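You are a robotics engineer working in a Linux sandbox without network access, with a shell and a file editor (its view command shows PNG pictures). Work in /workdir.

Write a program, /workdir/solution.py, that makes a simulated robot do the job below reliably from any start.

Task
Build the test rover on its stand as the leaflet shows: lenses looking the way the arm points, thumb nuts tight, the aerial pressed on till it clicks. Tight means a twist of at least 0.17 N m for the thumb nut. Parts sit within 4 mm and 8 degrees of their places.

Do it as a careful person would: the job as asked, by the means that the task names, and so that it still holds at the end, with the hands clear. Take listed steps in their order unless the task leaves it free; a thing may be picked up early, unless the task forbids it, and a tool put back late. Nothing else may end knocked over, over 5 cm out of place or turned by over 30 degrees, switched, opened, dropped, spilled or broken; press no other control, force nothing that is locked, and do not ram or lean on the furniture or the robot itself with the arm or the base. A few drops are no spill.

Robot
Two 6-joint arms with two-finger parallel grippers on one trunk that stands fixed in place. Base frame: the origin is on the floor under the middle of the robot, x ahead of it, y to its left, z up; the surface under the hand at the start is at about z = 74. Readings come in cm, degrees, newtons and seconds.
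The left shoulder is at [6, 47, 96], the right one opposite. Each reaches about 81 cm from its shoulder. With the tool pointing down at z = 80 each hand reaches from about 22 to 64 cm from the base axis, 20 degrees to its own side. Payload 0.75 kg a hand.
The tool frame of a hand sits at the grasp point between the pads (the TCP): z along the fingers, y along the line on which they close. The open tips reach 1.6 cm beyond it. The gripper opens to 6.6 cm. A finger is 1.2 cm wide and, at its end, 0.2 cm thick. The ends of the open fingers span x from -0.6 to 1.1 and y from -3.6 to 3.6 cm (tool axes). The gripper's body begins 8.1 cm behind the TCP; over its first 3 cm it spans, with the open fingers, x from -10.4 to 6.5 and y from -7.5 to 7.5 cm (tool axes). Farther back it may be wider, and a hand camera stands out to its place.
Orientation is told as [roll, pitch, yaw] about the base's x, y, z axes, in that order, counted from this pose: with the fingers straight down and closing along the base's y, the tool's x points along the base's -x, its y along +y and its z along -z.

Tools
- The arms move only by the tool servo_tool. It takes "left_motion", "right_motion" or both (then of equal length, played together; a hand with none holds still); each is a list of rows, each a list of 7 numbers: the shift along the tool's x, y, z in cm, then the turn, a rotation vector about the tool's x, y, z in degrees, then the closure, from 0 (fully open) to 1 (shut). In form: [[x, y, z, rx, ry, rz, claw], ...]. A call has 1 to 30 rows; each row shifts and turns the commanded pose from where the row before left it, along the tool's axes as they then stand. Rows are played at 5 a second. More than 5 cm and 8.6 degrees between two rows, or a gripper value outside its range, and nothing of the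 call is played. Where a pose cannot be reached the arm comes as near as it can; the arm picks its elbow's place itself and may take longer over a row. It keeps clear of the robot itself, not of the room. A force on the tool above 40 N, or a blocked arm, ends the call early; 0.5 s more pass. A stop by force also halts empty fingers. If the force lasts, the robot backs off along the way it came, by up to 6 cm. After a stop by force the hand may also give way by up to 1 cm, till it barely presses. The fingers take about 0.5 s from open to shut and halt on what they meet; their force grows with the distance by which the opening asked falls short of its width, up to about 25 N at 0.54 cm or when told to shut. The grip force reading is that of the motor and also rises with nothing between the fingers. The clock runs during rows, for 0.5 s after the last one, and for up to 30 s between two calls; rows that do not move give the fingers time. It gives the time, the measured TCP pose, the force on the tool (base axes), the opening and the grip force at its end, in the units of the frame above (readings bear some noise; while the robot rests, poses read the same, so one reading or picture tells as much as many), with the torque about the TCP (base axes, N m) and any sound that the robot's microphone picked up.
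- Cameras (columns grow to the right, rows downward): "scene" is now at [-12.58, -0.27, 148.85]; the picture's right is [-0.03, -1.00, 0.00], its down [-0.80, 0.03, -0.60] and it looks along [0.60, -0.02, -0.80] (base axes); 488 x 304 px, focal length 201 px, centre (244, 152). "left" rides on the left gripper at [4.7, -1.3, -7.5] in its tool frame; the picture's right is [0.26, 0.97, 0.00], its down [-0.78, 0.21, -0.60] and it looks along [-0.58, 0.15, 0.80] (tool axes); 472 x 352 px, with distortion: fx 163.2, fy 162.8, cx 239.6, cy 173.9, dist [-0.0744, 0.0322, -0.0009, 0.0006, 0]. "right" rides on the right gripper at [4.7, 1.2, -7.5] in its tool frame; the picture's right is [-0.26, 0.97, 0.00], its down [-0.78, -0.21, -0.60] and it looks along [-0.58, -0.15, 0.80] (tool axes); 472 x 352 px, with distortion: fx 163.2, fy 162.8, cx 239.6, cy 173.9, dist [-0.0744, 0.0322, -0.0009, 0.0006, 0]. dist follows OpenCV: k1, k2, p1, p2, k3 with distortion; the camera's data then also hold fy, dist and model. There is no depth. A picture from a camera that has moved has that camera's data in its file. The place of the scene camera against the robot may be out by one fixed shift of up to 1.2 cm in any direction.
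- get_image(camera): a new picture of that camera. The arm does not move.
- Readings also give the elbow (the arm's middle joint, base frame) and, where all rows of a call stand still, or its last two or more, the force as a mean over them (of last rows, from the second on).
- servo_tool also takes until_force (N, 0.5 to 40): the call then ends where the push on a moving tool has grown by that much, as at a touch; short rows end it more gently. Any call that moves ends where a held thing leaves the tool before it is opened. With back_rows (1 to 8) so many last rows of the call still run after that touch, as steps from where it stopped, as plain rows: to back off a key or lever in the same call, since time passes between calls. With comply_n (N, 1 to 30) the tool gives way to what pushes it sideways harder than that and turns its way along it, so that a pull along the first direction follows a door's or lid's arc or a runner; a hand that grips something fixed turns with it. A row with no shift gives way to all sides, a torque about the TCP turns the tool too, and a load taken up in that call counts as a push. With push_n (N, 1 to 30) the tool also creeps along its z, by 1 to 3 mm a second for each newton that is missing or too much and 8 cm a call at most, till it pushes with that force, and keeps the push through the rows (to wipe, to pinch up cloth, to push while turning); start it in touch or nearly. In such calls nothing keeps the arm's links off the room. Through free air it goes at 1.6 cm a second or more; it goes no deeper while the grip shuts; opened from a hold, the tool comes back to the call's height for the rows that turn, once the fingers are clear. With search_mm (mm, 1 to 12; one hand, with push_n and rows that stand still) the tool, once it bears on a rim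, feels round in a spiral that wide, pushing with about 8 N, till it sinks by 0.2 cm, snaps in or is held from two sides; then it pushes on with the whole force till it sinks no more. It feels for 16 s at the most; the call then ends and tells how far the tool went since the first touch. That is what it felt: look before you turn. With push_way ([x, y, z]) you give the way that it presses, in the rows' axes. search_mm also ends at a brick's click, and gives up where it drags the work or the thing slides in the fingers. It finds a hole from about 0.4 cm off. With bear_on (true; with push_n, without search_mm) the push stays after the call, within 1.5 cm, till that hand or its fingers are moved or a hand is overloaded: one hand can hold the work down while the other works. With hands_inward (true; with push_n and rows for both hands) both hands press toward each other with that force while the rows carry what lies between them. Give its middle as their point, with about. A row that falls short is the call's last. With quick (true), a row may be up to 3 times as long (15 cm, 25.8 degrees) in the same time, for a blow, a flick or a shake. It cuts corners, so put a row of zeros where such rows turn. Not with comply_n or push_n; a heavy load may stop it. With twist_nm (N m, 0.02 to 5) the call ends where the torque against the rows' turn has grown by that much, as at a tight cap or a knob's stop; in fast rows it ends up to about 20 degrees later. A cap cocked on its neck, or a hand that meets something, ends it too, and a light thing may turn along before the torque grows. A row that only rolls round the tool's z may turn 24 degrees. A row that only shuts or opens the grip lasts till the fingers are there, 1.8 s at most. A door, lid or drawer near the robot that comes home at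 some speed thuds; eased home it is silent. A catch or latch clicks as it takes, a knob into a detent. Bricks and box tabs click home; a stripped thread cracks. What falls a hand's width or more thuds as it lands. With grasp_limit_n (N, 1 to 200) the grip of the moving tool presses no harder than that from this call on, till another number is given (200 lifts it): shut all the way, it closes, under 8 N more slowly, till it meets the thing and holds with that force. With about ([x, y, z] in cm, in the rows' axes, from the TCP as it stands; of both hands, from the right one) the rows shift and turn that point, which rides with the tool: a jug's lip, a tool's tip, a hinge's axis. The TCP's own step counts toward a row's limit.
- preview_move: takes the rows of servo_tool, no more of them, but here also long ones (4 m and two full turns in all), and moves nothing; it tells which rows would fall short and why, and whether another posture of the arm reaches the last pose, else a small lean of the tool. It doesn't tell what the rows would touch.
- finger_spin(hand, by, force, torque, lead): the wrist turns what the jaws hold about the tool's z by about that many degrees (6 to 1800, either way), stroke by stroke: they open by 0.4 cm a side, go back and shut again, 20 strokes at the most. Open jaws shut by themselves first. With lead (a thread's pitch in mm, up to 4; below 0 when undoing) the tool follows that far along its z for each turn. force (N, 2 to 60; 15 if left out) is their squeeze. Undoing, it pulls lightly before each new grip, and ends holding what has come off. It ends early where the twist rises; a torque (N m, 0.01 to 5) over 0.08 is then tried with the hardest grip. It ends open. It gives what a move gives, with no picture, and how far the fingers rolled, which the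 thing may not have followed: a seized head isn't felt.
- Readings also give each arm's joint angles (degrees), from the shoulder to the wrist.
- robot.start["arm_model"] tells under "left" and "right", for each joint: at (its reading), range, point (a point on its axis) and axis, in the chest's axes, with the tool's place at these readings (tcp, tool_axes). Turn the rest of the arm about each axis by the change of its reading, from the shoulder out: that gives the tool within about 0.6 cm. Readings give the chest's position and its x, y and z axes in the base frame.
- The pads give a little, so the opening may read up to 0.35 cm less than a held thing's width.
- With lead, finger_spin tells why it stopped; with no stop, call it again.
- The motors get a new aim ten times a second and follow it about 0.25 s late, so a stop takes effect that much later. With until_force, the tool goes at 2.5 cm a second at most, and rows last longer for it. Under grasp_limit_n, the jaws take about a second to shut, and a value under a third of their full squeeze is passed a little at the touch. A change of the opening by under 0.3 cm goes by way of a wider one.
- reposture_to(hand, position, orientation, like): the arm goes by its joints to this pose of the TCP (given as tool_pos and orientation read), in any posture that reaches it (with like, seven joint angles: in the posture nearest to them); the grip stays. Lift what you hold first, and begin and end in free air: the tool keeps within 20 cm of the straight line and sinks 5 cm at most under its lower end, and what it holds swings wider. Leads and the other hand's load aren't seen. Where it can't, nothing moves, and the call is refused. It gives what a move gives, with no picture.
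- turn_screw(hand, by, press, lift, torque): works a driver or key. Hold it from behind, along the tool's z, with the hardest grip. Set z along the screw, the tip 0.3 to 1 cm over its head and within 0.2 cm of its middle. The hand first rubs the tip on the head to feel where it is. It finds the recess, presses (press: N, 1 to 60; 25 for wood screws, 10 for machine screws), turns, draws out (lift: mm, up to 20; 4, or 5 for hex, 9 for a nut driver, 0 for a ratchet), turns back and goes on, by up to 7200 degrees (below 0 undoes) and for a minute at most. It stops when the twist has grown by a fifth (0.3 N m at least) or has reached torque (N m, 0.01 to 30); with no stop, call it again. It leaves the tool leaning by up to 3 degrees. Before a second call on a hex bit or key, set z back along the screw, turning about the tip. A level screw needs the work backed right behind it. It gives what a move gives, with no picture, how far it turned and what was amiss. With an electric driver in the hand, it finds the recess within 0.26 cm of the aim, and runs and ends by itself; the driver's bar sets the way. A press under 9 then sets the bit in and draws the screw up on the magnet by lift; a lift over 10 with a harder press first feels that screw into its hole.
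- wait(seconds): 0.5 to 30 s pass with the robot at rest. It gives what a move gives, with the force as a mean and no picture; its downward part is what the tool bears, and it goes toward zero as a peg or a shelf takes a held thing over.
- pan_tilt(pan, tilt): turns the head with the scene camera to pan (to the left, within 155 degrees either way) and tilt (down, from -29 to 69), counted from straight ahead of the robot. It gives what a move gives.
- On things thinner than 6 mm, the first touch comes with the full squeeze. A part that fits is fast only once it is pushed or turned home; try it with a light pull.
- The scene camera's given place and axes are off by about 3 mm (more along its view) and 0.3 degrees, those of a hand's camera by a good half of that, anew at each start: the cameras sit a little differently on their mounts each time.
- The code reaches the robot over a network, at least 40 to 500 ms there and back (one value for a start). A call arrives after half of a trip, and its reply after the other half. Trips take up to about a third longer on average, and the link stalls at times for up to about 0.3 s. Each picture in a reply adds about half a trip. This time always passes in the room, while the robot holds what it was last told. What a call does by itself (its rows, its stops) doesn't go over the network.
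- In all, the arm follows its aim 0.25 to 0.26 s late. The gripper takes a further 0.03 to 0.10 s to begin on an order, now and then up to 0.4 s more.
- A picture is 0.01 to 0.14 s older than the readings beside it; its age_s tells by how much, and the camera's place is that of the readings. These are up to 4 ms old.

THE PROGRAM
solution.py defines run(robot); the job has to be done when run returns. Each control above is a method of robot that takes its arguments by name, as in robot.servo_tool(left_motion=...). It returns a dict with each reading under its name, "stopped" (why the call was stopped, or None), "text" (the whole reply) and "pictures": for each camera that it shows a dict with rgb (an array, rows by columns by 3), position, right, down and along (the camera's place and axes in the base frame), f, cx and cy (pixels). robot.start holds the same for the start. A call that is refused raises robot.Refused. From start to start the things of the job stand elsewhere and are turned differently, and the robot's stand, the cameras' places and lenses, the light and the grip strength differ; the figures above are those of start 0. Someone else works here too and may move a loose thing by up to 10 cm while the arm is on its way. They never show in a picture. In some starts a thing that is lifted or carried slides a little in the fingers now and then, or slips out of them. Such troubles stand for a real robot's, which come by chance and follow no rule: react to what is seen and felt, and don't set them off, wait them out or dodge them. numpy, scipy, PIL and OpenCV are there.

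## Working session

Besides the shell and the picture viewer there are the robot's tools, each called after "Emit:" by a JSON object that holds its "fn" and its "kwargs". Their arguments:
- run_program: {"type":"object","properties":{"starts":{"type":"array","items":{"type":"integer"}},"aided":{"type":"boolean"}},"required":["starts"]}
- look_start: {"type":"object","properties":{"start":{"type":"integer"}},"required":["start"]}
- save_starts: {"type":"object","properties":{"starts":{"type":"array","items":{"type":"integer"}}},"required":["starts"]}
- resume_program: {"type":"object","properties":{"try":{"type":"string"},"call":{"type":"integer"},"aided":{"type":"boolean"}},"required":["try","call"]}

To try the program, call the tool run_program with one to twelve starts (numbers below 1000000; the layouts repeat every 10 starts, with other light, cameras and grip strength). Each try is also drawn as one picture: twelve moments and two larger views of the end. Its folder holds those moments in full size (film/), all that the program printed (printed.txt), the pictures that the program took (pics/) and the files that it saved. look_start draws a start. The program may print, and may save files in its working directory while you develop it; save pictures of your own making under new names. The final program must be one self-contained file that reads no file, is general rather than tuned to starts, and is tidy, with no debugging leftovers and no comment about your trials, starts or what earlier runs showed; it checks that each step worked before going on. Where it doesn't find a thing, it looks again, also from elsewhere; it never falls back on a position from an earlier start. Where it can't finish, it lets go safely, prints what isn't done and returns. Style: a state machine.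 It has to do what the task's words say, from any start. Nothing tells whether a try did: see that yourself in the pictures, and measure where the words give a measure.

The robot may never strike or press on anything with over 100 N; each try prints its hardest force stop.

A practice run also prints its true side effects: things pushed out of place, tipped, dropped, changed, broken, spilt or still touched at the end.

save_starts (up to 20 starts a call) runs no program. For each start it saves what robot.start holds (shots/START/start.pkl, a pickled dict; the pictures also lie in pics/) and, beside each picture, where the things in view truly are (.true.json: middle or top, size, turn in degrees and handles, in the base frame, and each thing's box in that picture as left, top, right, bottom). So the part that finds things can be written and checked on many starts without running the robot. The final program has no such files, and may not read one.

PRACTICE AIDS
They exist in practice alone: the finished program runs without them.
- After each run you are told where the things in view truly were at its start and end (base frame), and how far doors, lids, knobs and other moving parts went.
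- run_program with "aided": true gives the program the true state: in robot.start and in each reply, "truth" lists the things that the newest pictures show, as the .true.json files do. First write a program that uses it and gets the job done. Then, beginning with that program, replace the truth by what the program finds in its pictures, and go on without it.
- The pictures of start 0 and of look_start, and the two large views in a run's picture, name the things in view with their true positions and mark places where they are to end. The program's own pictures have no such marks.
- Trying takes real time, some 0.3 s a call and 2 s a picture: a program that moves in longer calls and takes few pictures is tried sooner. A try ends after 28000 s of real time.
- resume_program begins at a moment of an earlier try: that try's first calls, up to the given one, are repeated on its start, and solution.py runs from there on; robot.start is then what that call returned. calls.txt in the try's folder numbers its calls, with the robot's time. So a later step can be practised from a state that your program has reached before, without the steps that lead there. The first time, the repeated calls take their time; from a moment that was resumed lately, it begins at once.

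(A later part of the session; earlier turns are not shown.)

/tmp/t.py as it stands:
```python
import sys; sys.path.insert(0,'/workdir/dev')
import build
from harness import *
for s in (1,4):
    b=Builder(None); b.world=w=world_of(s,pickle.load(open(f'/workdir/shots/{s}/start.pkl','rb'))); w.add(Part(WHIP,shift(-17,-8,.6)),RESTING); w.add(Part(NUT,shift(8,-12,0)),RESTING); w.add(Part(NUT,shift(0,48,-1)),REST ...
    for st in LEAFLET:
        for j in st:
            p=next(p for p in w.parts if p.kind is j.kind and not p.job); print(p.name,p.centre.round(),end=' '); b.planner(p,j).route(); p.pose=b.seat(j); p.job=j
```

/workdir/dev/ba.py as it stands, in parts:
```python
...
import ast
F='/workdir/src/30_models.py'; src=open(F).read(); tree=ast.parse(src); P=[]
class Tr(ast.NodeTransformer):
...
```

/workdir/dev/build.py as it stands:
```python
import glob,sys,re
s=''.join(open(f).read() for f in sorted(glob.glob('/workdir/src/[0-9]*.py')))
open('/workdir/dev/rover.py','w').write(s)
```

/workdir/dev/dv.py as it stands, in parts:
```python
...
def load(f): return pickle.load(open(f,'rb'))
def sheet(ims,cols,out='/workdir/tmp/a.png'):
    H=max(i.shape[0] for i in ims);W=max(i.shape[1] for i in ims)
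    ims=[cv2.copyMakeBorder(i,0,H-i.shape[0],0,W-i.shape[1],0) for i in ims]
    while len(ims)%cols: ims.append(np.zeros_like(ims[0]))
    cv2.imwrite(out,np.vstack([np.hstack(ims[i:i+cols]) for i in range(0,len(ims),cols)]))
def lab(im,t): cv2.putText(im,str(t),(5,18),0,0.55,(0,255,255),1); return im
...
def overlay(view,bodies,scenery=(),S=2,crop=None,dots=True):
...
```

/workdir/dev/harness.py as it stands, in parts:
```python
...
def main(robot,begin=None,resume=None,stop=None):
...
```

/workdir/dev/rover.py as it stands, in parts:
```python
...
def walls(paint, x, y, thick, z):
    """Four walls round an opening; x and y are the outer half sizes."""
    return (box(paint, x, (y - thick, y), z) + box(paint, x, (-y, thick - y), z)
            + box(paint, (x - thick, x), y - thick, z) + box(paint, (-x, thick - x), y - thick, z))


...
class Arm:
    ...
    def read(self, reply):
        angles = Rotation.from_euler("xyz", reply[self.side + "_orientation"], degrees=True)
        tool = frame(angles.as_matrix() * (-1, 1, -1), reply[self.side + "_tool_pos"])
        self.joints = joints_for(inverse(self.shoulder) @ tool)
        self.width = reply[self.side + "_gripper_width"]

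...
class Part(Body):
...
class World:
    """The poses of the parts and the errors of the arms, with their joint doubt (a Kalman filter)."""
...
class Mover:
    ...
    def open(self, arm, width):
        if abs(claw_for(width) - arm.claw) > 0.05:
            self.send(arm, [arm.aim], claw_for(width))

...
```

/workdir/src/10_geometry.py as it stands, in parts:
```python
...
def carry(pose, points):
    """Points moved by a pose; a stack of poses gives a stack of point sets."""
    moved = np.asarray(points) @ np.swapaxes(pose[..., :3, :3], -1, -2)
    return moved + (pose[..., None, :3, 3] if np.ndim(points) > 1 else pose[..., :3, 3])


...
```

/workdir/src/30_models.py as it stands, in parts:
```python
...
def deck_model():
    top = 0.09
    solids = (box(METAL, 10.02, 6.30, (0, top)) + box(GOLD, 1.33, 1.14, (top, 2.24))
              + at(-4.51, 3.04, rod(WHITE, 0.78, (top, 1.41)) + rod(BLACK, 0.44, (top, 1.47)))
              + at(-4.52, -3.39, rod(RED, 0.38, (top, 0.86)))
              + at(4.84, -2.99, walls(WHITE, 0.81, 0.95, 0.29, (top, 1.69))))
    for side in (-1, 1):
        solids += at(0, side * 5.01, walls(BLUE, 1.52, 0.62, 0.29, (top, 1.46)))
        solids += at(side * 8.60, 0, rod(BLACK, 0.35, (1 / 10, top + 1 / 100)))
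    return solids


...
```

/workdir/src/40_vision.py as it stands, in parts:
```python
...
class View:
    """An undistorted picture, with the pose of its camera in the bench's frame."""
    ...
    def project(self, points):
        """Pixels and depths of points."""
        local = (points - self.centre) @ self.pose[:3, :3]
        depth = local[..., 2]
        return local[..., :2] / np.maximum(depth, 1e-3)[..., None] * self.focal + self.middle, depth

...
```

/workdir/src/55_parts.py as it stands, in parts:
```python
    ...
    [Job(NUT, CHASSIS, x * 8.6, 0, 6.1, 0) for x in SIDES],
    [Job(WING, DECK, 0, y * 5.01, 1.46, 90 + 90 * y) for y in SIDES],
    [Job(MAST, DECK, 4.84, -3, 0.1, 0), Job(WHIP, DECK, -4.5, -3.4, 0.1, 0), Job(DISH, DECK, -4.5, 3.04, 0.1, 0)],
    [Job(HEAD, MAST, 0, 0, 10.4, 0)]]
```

```bash
cd /workdir; python3 - <<'E'
f='/workdir/src/30_models.py'; s=open(f).read()
for a,b in(("top = 0.09","top = 0.27"),("(top, 2.24)","(top, 2.42)"),("(top, 1.41)","(top, 1.60)"),("(top, 1.47)","(top, 1.62)"),("(top, 0.86)","(top, 1.04)"),("(top, 1.69)","(top, 1.87)"),("(top, 1.46)","(top, 1.64)"),("4.84, -2.99, walls(WHITE, 0.81, 0.95","4.99, -2.99, walls(WHITE, 0.94, 0.94")): assert a in s; s=s.replace(a,b)
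open(f,'w').write(s)
f='/workdir/src/55_parts.py'; s=open(f).read()
s=s.replace("y * 5.01, 1.46","y * 5.01, 1.64").replace("4.84, -3, 0.1","5, -3, 0.3").replace("-3.4, 0.1","-3.4, 0.3").replace("3.04, 0.1","3.04, 0.3"); open(f,'w').write(s)
E
python3 /tmp/t.py | sed 's/\[0 0s [0-9]*s\]//' | tail -28
cat > solution.py <<'E'
import sys; sys.path.insert(0,'/workdir/dev')
from harness import *
def run(robot):
    main(robot,by_truth,stop=lambda b,nm: len(b.fitted)>=3)
E
```

```text
deck [  4. -34.   1.]    route 41.5 (0.4s) [('right', 2.3, 'AIR', 'tilt 61'), ('left', 0.3, 'AIR', 'tilt 61'), ('right', 0.3, 'AIR', 'tilt 90'), ('left', 2.65, 'SEAT', 'tilt 45')]
thumb nut [  8. -12.   1.]    route inf (0.2s) []
thumb nut [ 0. 48. -0.]    route 19.0 (0.7s) [('left', 2.0, 'REST', 'tilt 0'), ('right', 2.0, 'SEAT', 'tilt 30')]
solar wing [ -9. -24.   2.]    route 5.1 (0.0s) [('right', 3.0, 'SEAT', 'tilt 45')]
solar wing [ -9. -39.   2.]    route 38.2 (0.5s) [('right', 2.1, 'AIR', 'tilt 90'), ('left', 3.0, 'AIR', 'tilt 37'), ('right', 0.2, 'AIR', 'tilt 90'), ('left', 3.0, 'SEAT', 'tilt 45')]
mast [-17.  16.   6.]    route 1.4 (0.1s) [('left', 1.4, 'SEAT', 'tilt 45')]
red aerial [-17.  -8.   4.]    route 2.6 (0.3s) [('left', 1.55, 'SEAT', 'tilt 15')]
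dish [-12.  -5.   2.]    route 5.1 (0.0s) [('left', 5.0, 'SEAT', 'tilt 45')]
camera head [-10.  13.   2.]    route 7.8 (0.0s) [('left', 3.6, 'SEAT', 'tilt 45')]
chassis [-11.  36.   3.]    route 3.8 (0.0s) [('right', 0.3, 'SEAT', 'tilt 30')]
wheel leg [ 1. 40.  5.]    route 34.1 (0.8s) [('left', 2.15, 'AIR', 'tilt 76'), ('right', 2.7, 'AIR', 'tilt 45'), ('left', 2.7, 'AIR', 'tilt 37'), ('right', 2.15, 'SEAT', 'tilt 30')]
wheel leg [ 1. 32.  5.]    route 21.7 (0.2s) [('right', 2.15, 'AIR', 'tilt 69'), ('left', 2.7, 'AIR', 'tilt 90'), ('right', 2.15, 'SEAT', 'tilt 30')]
wheel leg [ 1. 24.  5.]    route 1.4 (0.0s) [('right', 2.15, 'SEAT', 'tilt 45')]
wheel leg [ 1. 48.  4.]    route 22.3 (0.2s) [('left', 2.7, 'AIR', 'tilt 84'), ('right', 2.15, 'SEAT', 'tilt 30')]
wheel leg [ 7. 32.  5.]    route 35.7 (0.9s) [('left', 2.15, 'AIR', 'tilt 54'), ('right', 2.7, 'AIR', 'tilt 45'), ('left', 2.7, 'AIR', 'tilt 90'), ('right', 2.15, 'SEAT', 'tilt 30')]
wheel leg [ 7. 24.  5.]    route 10.7 (0.0s) [('right', 2.15, 'SEAT', 'tilt 45')]
battery [-20. -36.   2.]    route 2.2 (0.1s) [('right', 3.6, 'SEAT', 'tilt 15')]
computer [-11.   1.   2.]    route 5.0 (0.1s) [('right', 4.2, 'SEAT', 'tilt 0')]
coring arm [ -9. -13.   1.]    route 25.3 (0.7s) [('right', 2.85, 'AIR', 'tilt 58'), ('left', 1.8, 'AIR', 'tilt 81'), ('right', 1.8, 'SEAT', 'tilt 15')]
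deck [  4. -34.   1.]    route 2.1 (0.0s) [('right', 2.65, 'SEAT', 'tilt 0')]
thumb nut [  8. -12.   1.]    route inf (0.3s) []
thumb nut [ 0. 48. -0.]    route 14.7 (0.5s) [('left', 2.0, 'REST', 'tilt 0'), ('right', 2.0, 'SEAT', 'tilt 0')]
solar wing [ -9. -30.   1.]    route 1.8 (0.0s) [('right', 3.0, 'SEAT', 'tilt 15')]
solar wing [-18. -48.   0.]    route 2.7 (0.0s) [('right', 3.0, 'SEAT', 'tilt 30')]
mast [-17.  16.   6.]    route 0.6 (0.2s) [('right', 1.4, 'SEAT', 'tilt 30')]
red aerial [-17.  -8.   4.]    route 2.5 (0.9s) [('right', 1.55, 'SEAT', 'tilt 15')]
dish [-23. -13.   1.]    route 2.6 (0.2s) [('right', 5.0, 'SEAT', 'tilt 15')]
camera head [-10.   8.   2.]    route inf (0.2s) []
```

Emit:
{"fn": "run_program", "kwargs": {"starts": [1], "aided": true}}

```text
start 1: the program ran to its end; ended at 89 s after 60 calls; force stops 0; side effects: none; picture: runs/013_start1/film.png
truly, at the start (base frame, cm): rover chassis middle [42.0, 35.0, 78.1], turned -90.0 degrees; wheel leg middle [56.8, 43.7, 80.4], turned -90.0 degrees; wheel leg middle [56.8, 35.7, 80.4], turned -90.0 degrees; wheel leg middle [58.4, 19.6, 79.8], turned -154.0 degrees; wheel leg middle [63.2, 43.7, 80.4], turned 90.0 degrees; wheel leg middle [63.2, 35.7, 80.4], turned 90.0 degrees; wheel leg middle [63.2, 27.7, 80.4], turned 90.0 degrees; rover battery middle [34.1, -34.8, 76.5], turned 20.0 degrees; rover computer middle [38.5, -25.3, 76.5], turned -90.0 degrees; rover deck middle [60.5, -30.3, 76.3], turned -90.0 degrees; solar wing middle [47.3, -20.8, 76.7], turned -90.0 degrees; solar wing middle [47.3, -35.3, 76.7], turned -90.0 degrees; camera mast middle [39.0, 19.7, 80.8], turned -90.0 degrees; camera head middle [45.6, 17.0, 76.7], turned -88.0 degrees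; dish aerial middle [43.7, -1.5, 77.3], turned -88.0 degrees; coring arm middle [32.4, 15.9, 75.0], turned 61.0 degrees
truly, at the end (base frame, cm): rover chassis middle [55.5, 2.6, 82.6], turned -91.0 degrees; wheel leg middle [56.8, 43.7, 80.4], turned -90.0 degrees; wheel leg middle [47.8, 11.1, 80.5], turned -91.0 degrees; wheel leg middle [64.8, 21.7, 77.4], turned 11.0 degrees; wheel leg middle [63.2, 43.7, 80.4], turned 90.0 degrees; wheel leg middle [63.2, 35.7, 80.4], turned 90.0 degrees; wheel leg middle [63.2, 27.8, 80.4], turned 91.0 degrees; rover battery middle [34.1, -34.8, 76.5], turned 20.0 degrees; rover computer middle [38.5, -25.3, 76.5], turned -90.0 degrees; rover deck middle [60.5, -30.3, 76.3], turned -90.0 degrees; solar wing middle [47.3, -20.8, 76.7], turned -90.0 degrees; solar wing middle [47.3, -35.3, 76.7], turned -90.0 degrees; camera mast middle [39.0, 19.7, 80.8], turned -90.0 degrees; camera head middle [45.6, 17.0, 76.7], turned -88.0 degrees; dish aerial middle [43.7, -1.5, 77.3], turned -88.0 degrees; coring arm middle [32.4, 15.9, 75.0], turned 61.0 degrees
```

```bash
cd /workdir; cat > dev/last.sh <<'E'
#!/bin/bash
# usage: last.sh [start]
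ls -d /workdir/runs/*start$1* | tail -1
E
chmod +x dev/last.sh; grep -v '^ *$' $(dev/last.sh)/printed.txt
```

```text
[1 0s 1s]     look 1 left 0.81 cam 2.4 0.51
[2 0s 2s]     look 2 right 0.82 cam 6.0 1.35
[2 0s 2s] CHOOSE None None
[2 0s 2s] PLAN chassis (0, 0)
[2 0s 2s]   route 1.0 (0.1s) [('left', 0.3, 'SEAT', 'tilt 30')]
[2 0s 2s] PICK chassis (0, 0)
[3 4s 5s]     travel right [  0 -25 100   0 100  57] dq [-2.47 -1.14  0.88  1.66 -0.19 -1.79]
[5 9s 9s]     travel left [  8  13 128 -37  52 -54] dq [-0.31  0.2  -0.02 -0.78  0.21  0.1 ]
[6 9s 9s]     look 3 left 0.90 cam 0.7 0.64 0.93/419 moved [ 0.1  -0.2   0.   -0.04 -0.03  0.07] est-true [-0.    0.03  0.09] yaw -90/-90 tilt 0/0
[7 10s 11s]     slide left err [-0.5   0.3  -0.3  -0.03 -0.4  -0.01] F[-3  0  2] M[-0.01  0.07 -0.01]
[8 10s 12s]     look 4 left 0.87 cam 0.3 0.05 0.93/380 moved [-0.   -0.    0.   -0.01 -0.    0.02] est-true [-0.01  0.03  0.11] yaw -90/-90 tilt 0/0
[9 12s 13s]     slide left err [-0.4   0.2  -0.    0.18 -0.37  0.05] F[0 0 3] M[-0.02  0.08 -0.01]
[10 13s 14s]     nudge left err [ 0.   -0.5  -0.6  -0.01 -0.25  0.06] F[ 4  0 -3] M[-0.03  0.09  0.09]
[11 14s 14s]     nudge left err [-0.4  -0.   -0.1  -0.05 -0.04  0.11] F[-3  0  1] M[ 0.06 -0.09 -0.02]
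[13 17s 30s]     slide left err [-0.5   0.4  -0.2  -0.15 -0.24  0.  ] F[-1  0 -8] M[0.16 0.04 0.01]
[14 17s 32s]     look 5 left 0.93 cam 0.3 0.08 0.92/271 moved [ 0.1  -0.1  -0.    0.08 -0.05 -0.03] est-true [-0.   -0.05  0.11] yaw -90/-90 tilt 1/1
[14 17s 32s] PLAN chassis (0, 0)
[14 17s 32s]   route 0.5 (0.0s) [('left', 0.25, 'SEAT', 'tilt 30')]
[14 17s 32s] FIT chassis (0, 0)
[15 22s 44s]     travel left [ -35   47   61  -27   59 -112] dq [-0.33  0.75 -0.26  0.74  0.8  -0.48]
[16 22s 45s]     look 6 left 0.90 cam 0.6 0.38 0.93/262 moved [-0.4   0.8   0.3   0.12  0.31 -0.01] est-true [0.04 0.1  0.06] yaw -90/-91 tilt 2/2
[17 23s 47s]     slide left err [ 0.5   0.2  -0.1   0.03  0.05 -0.01] F[ 2 -2 -2] M[0.12 0.26 0.02]
[18 23s 48s]     look 7 left 0.91 cam 0.1 0.05 0.90/263 moved [ 0.    0.   -0.1   0.01 -0.02  0.03] est-true [0.02 0.15 0.03] yaw -90/-90 tilt 1/1
[19 24s 49s]     nudge left err [ 0.2   0.   -0.3   0.01 -0.03 -0.11] F[-2  1  3] M[0.41 0.16 0.03]
[20 25s 51s]     nudge left err [-0.1   0.3   0.4  -0.12 -0.17 -0.29] F[ 4 -3 -2] M[-0.03  0.15 -0.2 ]
[21 26s 54s]     nudge left err [ 0.3   0.6  -0.2  -0.25 -0.12 -0.24] F[-1 -1 -5] M[ 0.01  0.07 -0.02]
[22 27s 56s]     nudge left err [ 0.5   0.3  -0.3  -0.17 -0.09 -0.17] F[ 0 -2 -5] M[0.04 0.26 0.04]
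[23 28s 58s]     nudge left err [-0.   -0.3  -0.2   0.    0.   -0.16] F[ 7 -6 -3] M[ 0.34  0.26 -0.02]
[24 30s 62s]     slide left err [-0.3  -0.2  -0.5  -0.23 -0.45  1.06] F[-6  4 13] M[0.34 0.35 0.03]
[27 34s 68s]     slide left err [ 0.1   0.2  -0.2   0.14  0.03 -0.14] F[ 8 -5 -2] M[-0.05  0.    0.15]
[28 34s 69s]     look 8 left 0.91 cam 0.1 0.06 0.92/404 moved [ 0.1   0.2   0.1  -0.15  0.06  0.1 ] est-true [0.09 0.1  0.12] yaw -90/-90 tilt 0/0
[28 34s 69s]   SEATED? chassis [-0.1   0.   -0.4  -0.41 -0.44  0.39]
[28 34s 69s] CHOOSE chassis (0, 0)
[28 34s 70s] PLAN wheel leg (-7.8, -5.53)
[28 34s 70s]   route 0.6 (0.1s) [('left', 2.15, 'SEAT', 'tilt 15')]
[28 34s 70s] PICK wheel leg (-7.8, -5.53)
[31 46s 78s]     travel left [-18  23  90  12  55 142] dq [-0.04 -0.01  0.13 -0.55 -0.12  0.13]
[32 46s 79s]     look 9 left 0.65 cam 0.3 0.19 0.90/115 moved [ 0.    0.1   0.4  -0.02 -0.01  0.  ] est-true [0.05 0.03 0.  ] yaw -90/-90 tilt 0/0
[33 48s 80s]     slide left err [ 0.    0.9   0.   -0.19 -0.07 -0.33] F[-4  2  2] M[ 0.03  0.09 -0.05]
[34 48s 80s]     look 10 left 0.67 cam 0.2 0.09 0.90/112 moved [ 0.    0.1   0.1   0.   -0.   -0.03] est-true [ 0.05  0.02 -0.02] yaw -90/-90 tilt 0/0
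[35 50s 82s]     slide left err [-0.4   0.5   0.3   0.01 -0.11 -0.07] F[-6  1  0] M[0.02 0.05 0.09]
[37 55s 87s]     slide left err [-0.5   0.6  -0.1  -0.18 -0.16 -0.18] F[ 0  0 -5] M[ 0.06 -0.07  0.03]
[38 55s 87s]     look 11 left 0.66 cam 0.1 0.02 0.90/46 moved [ 0.8   0.1   2.2   0.04  0.13 -0.07] est-true [ 0.07 -0.16 -0.06] yaw -88/-87 tilt 1/1
[38 55s 87s] PLAN wheel leg (-7.8, -5.53)
[38 55s 87s]   route 0.3 (0.0s) [('left', 2.1, 'SEAT', 'tilt 15')]
[38 55s 87s] FIT wheel leg (-7.8, -5.53)
[39 59s 91s]     travel left [-47  34  70  16  68 116] dq [-0.13  0.42 -0.27 -0.    0.34 -0.01]
[40 59s 92s]     look 12 left 0.87 cam 0.2 0.22 0.86/52 moved [ 0.6   0.    0.6  -0.07  0.19  0.05] est-true [ 0.09 -0.01 -0.05] yaw -90/-90 tilt 1/1
[41 61s 94s]     slide left err [ 0.6   0.3   0.1   0.1   0.01 -0.13] F[ 0 -1  2] M[ 0.1   0.02 -0.03]
[42 61s 94s]     look 13 left 0.85 cam 0.1 0.04 0.89/51 moved [ 0.2  -0.2   0.3  -0.02  0.02 -0.03] est-true [ 0.13  0.03 -0.1 ] yaw -90/-90 tilt 1/1
[43 62s 95s]     nudge left err [-0.    0.    0.1   0.02  0.18 -0.51] F[ 5 -6 -2] M[ 0.04 -0.04  0.04]
[44 63s 97s]     nudge left err [ 0.4   0.7   0.1  -0.12  0.27 -0.29] F[-1  0 -4] M[-0.05 -0.05  0.05]
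[45 63s 98s]     nudge left err [ 0.2   0.   -0.3   0.03 -0.09  0.11] F[ 0  1 -4] M[-0.06 -0.01 -0.03]
[46 64s 99s]     nudge left err [-0.2  -0.3  -0.2   0.07 -0.24  0.12] F[ 6 -8 -2] M[ 0.14  0.05 -0.07]
[47 65s 100s]     nudge left err [ 0.3   0.1  -0.   -0.14  0.08 -0.03] F[ 6 -5 -3] M[-0.04 -0.03 -0.05]
[48 66s 101s]     nudge left err [ 0.1   0.2   0.1  -0.06  0.14 -0.  ] F[-4  4 -1] M[ 0.09  0.01 -0.01]
[49 69s 104s]     slide left err [ 0.2  -0.2   0.5   0.08  0.05  0.65] F[-4  3 12] M[0.22 0.11 0.1 ]
[52 73s 108s]     slide left err [ 0.5   0.3  -0.3  -0.07 -0.02 -0.09] F[ 0  0 -4] M[-0.07 -0.05  0.06]
[53 73s 108s]     look 14 left 0.86 cam 0.1 0.05 0.85/97 moved [ 0.2  -1.4  -1.    0.01 -0.06 -0.03] est-true [ 0.05  0.01 -0.24] yaw -91/-91 tilt 2/2
[53 73s 108s]   SEATED? wheel leg [ 0.5  -1.6  -0.4  -0.01 -0.08 -0.09]
[53 73s 108s] CHOOSE wheel leg (-7.8, -5.53)
[53 73s 109s] PLAN wheel leg (0, -5.53)
[53 73s 109s]   route 0.6 (0.0s) [('left', 2.15, 'SEAT', 'tilt 15')]
[53 73s 109s] PICK wheel leg (0, -5.53)
[55 82s 113s]     travel left [ -23   39   64   -9   67 -135] dq [ 0.08  0.2  -0.48 -0.21  0.52 -0.03]
[56 82s 114s]     look 15 left 0.70 cam 0.2 0.04 0.22/127 moved [-0.2  0.   0.1 -0.   0.   0. ] est-true [-6.45 -2.13  2.39] yaw -155/11 tilt 0/109
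[57 84s 115s]     slide left err [-0.2   0.3  -0.2  -0.03 -0.13 -0.11] F[-7  3  0] M[0.07 0.08 0.03]
[58 84s 116s]     look 16 left 0.68 cam 0.0 0.02 0.20/135 moved [ 0.1   0.1   0.1  -0.01  0.02  0.01] est-true [-6.45 -2.11  2.4 ] yaw -155/11 tilt 0/109
[59 86s 117s]     slide left err [-0.1   0.2   0.1  -0.03 -0.07 -0.11] F[-7  3  2] M[-0.02  0.05 -0.09]
Traceback (most recent call last):
  File "/workdir/dev/harness.py", line 98, in main
    b.run(state or b.survey)
    ~~~~~^^^^^^^^^^^^^^^^^^^
  File "/workdir/dev/rover.py", line 1379, in run
    state = state()
  File "/workdir/dev/harness.py", line 30, in <lambda>
    old=getattr(cls,name); setattr(cls,name,lambda s,*a,**k:f(old,s,*a,**k))
                                                            ~^^^^^^^^^^^^^^
  File "/workdir/dev/harness.py", line 75, in f
    r=old(s,*a)
  File "/workdir/dev/rover.py", line 1423, in pick
    self.take(self.route[0])
    ~~~~~~~~~^^^^^^^^^^^^^^^
  File "/workdir/dev/rover.py", line 1479, in take
    raise Trouble("the grip missed")
rover.Trouble: the grip missed
[60 88s 118s] END cpu 6
```

```bash
cd /workdir; cat > dev/see.py <<'E'
# see.py run ids... [c=half] [d=0] [S=scale] [n=cols] [N=size] [at=x,y,z] [top=rows]
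from dv import *
KINDS={k.name:k for k in vars(rover).copy().values() if isinstance(k,Kind)}
def rundir(r): return r if '/' in r else sorted(glob.glob('/workdir/runs/*start'+r[1:]) if r[0]=='s' else glob.glob('/workdir/runs/'+r+'*'))[-1]
W=World([])
def pic(run,i):
    d=load('%s/p%03d.pkl'%(run,i)); v=View(d['pic'],d['pose']); v.open=np.unpackbits(d['open']).reshape(v.open.shape); v.d=d
    return v,[Part(KINDS[p[0]],p[1]) for p in d['parts']]
if __name__=='__main__':
    o=dict(a.split('=') for a in sys.argv if '=' in a); a=[a for a in sys.argv[1:] if '=' not in a]; run=rundir(a[0]); ims=[]
    for i in a[1:]:
        if ':' in i: r,i=i.split(':'); run=rundir(r)
        v,parts=pic(run,int(i)); f=v.d['focus']; crop=None
        if 'c' in o: crop=(eval(o['at']) if 'at' in o else carry(parts[f].pose,eval(o['lp'])) if 'lp' in o else parts[f].centre,float(o['c']),int(o.get('N',400)))
        S=float(o.get('S',1.5)) if not crop else min(8,crop[2]/(2*crop[1]*v.focal/v.project(np.array(crop[0],float))[1]))
        im=overlay(v,W.fixed+parts,S=S,crop=crop,dots=o.get('d')!='0')
        if not crop: im=im[:int(S*int(o.get('top',260)))].copy()
        ims.append(lab(im,i))
    sheet(ims,min(len(ims),int(o.get('n',4 if 'c' in o else 2))))
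E
python3 dev/see.py 013 5 6 7 8 13 14 S=1.8
```

```text
(no output)
```

View /workdir/tmp/a.png

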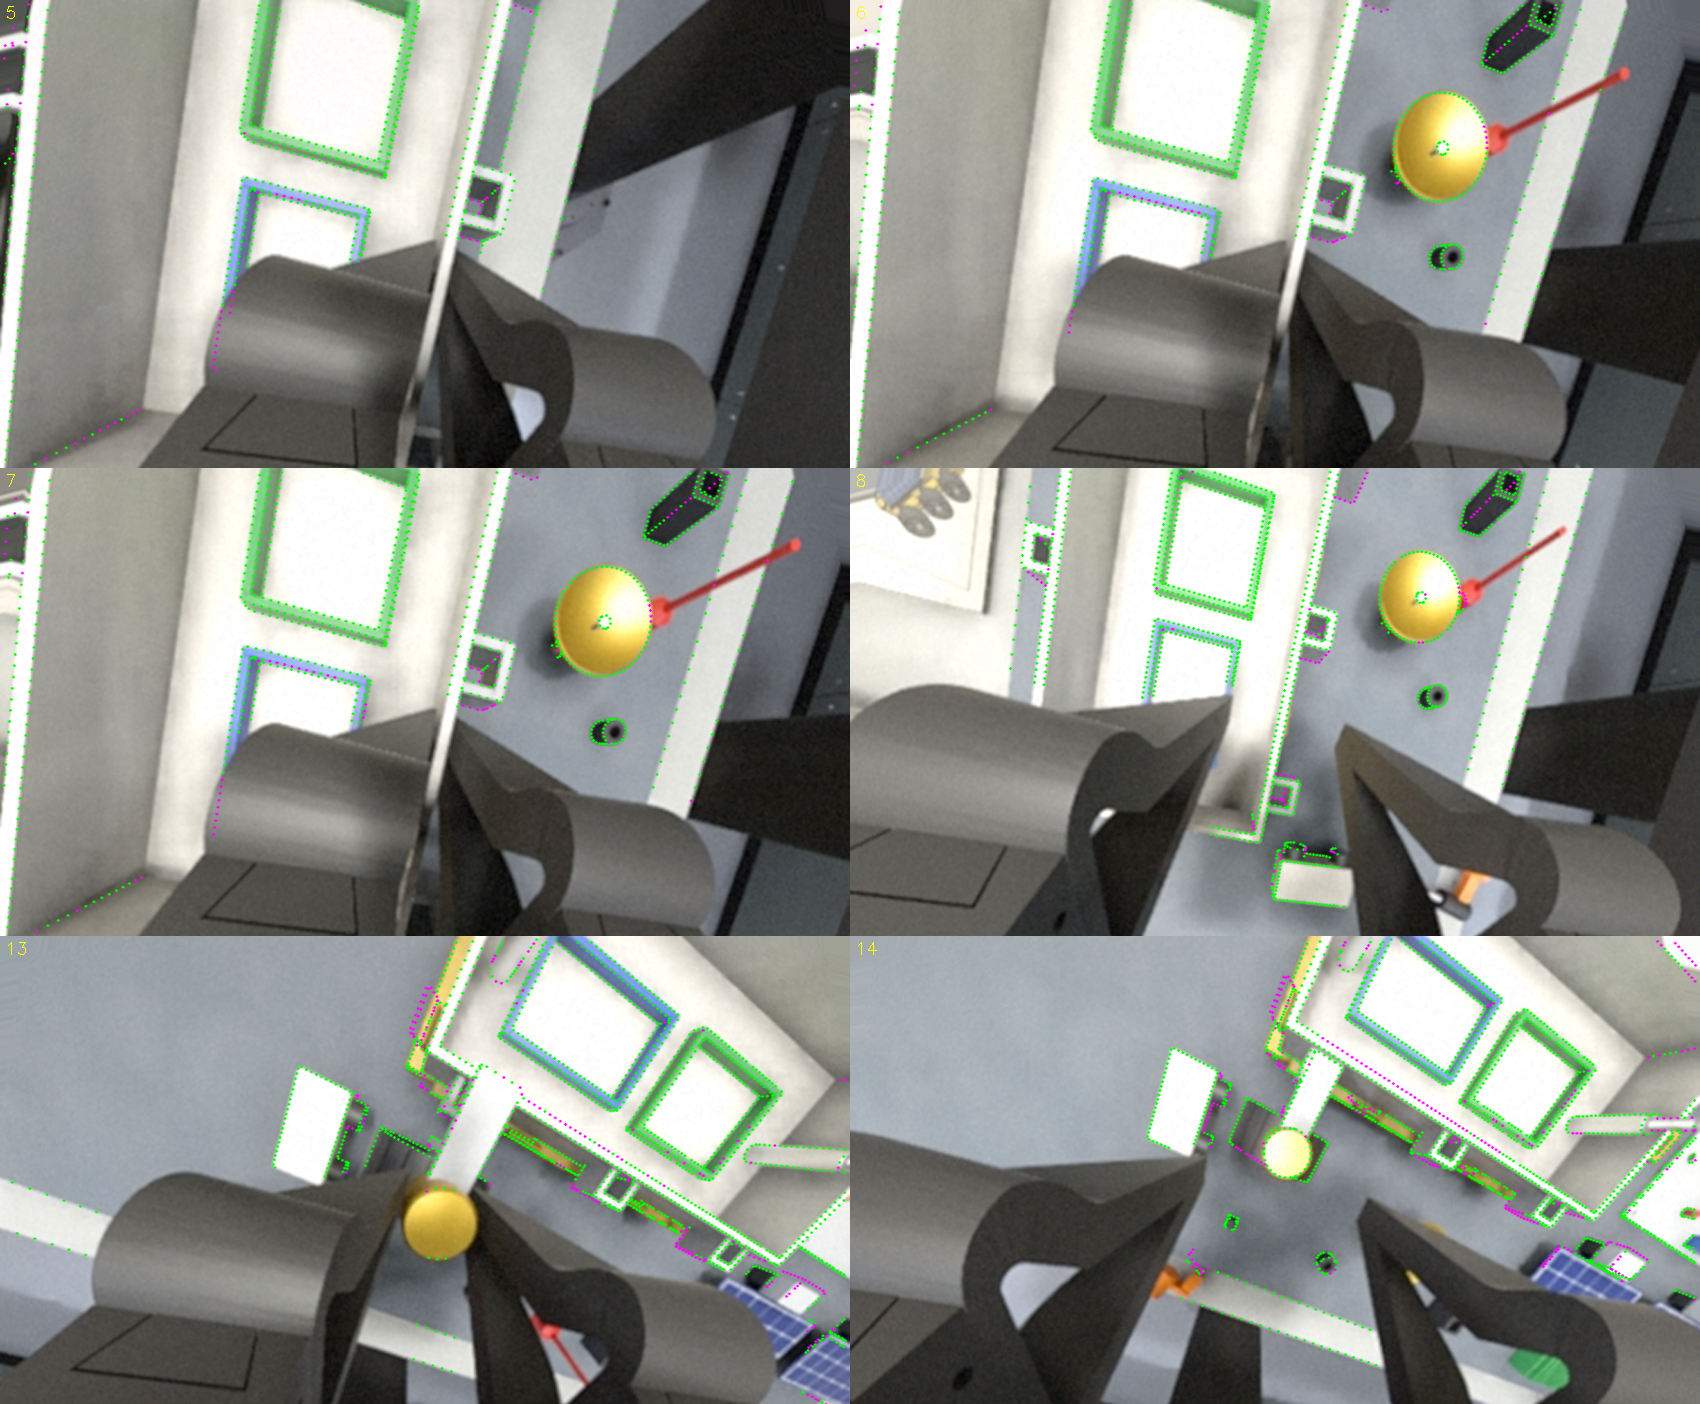

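```bash
cd /workdir; ls; ls src dev runs; wc -l src/*.py dev/*.py
```

```text
dev
pics
runs
shots
solution.py
src
src_old
start0
tmp
dev:
__pycache__
ba.py
base0.py
build.py
dv.py
em.py
fr.py
geo.py
harness.py
last.sh
mont.py
oldadjust.py
reinit.py
rover.py
see.py
sets.py
up.py

runs:
002_start0
003_start0
004_start0
005_start0
007_start1
009_start43
009_start58
010_start43
010_start58
011_start0
011_start1
011_start43
012_start0
013_start1

src:
10_geometry.py
20_shapes.py
30_models.py
40_vision.py
50_arm.py
55_parts.py
60_world.py
70_plan.py
75_move.py
80_build.py
   106 src/10_geometry.py
   215 src/20_shapes.py
   131 src/30_models.py
   240 src/40_vision.py
   140 src/50_arm.py
    97 src/55_parts.py
   116 src/60_world.py
   210 src/70_plan.py
   105 src/75_move.py
   147 src/80_build.py
    69 dev/ba.py
   132 dev/base0.py
     3 dev/build.py
    40 dev/dv.py
    36 dev/em.py
    26 dev/fr.py
    33 dev/geo.py
   104 dev/harness.py
    10 dev/mont.py
    29 dev/oldadjust.py
    23 dev/reinit.py
  1507 dev/rover.py
    19 dev/see.py
    50 dev/sets.py
     6 dev/up.py
  3594 total
```

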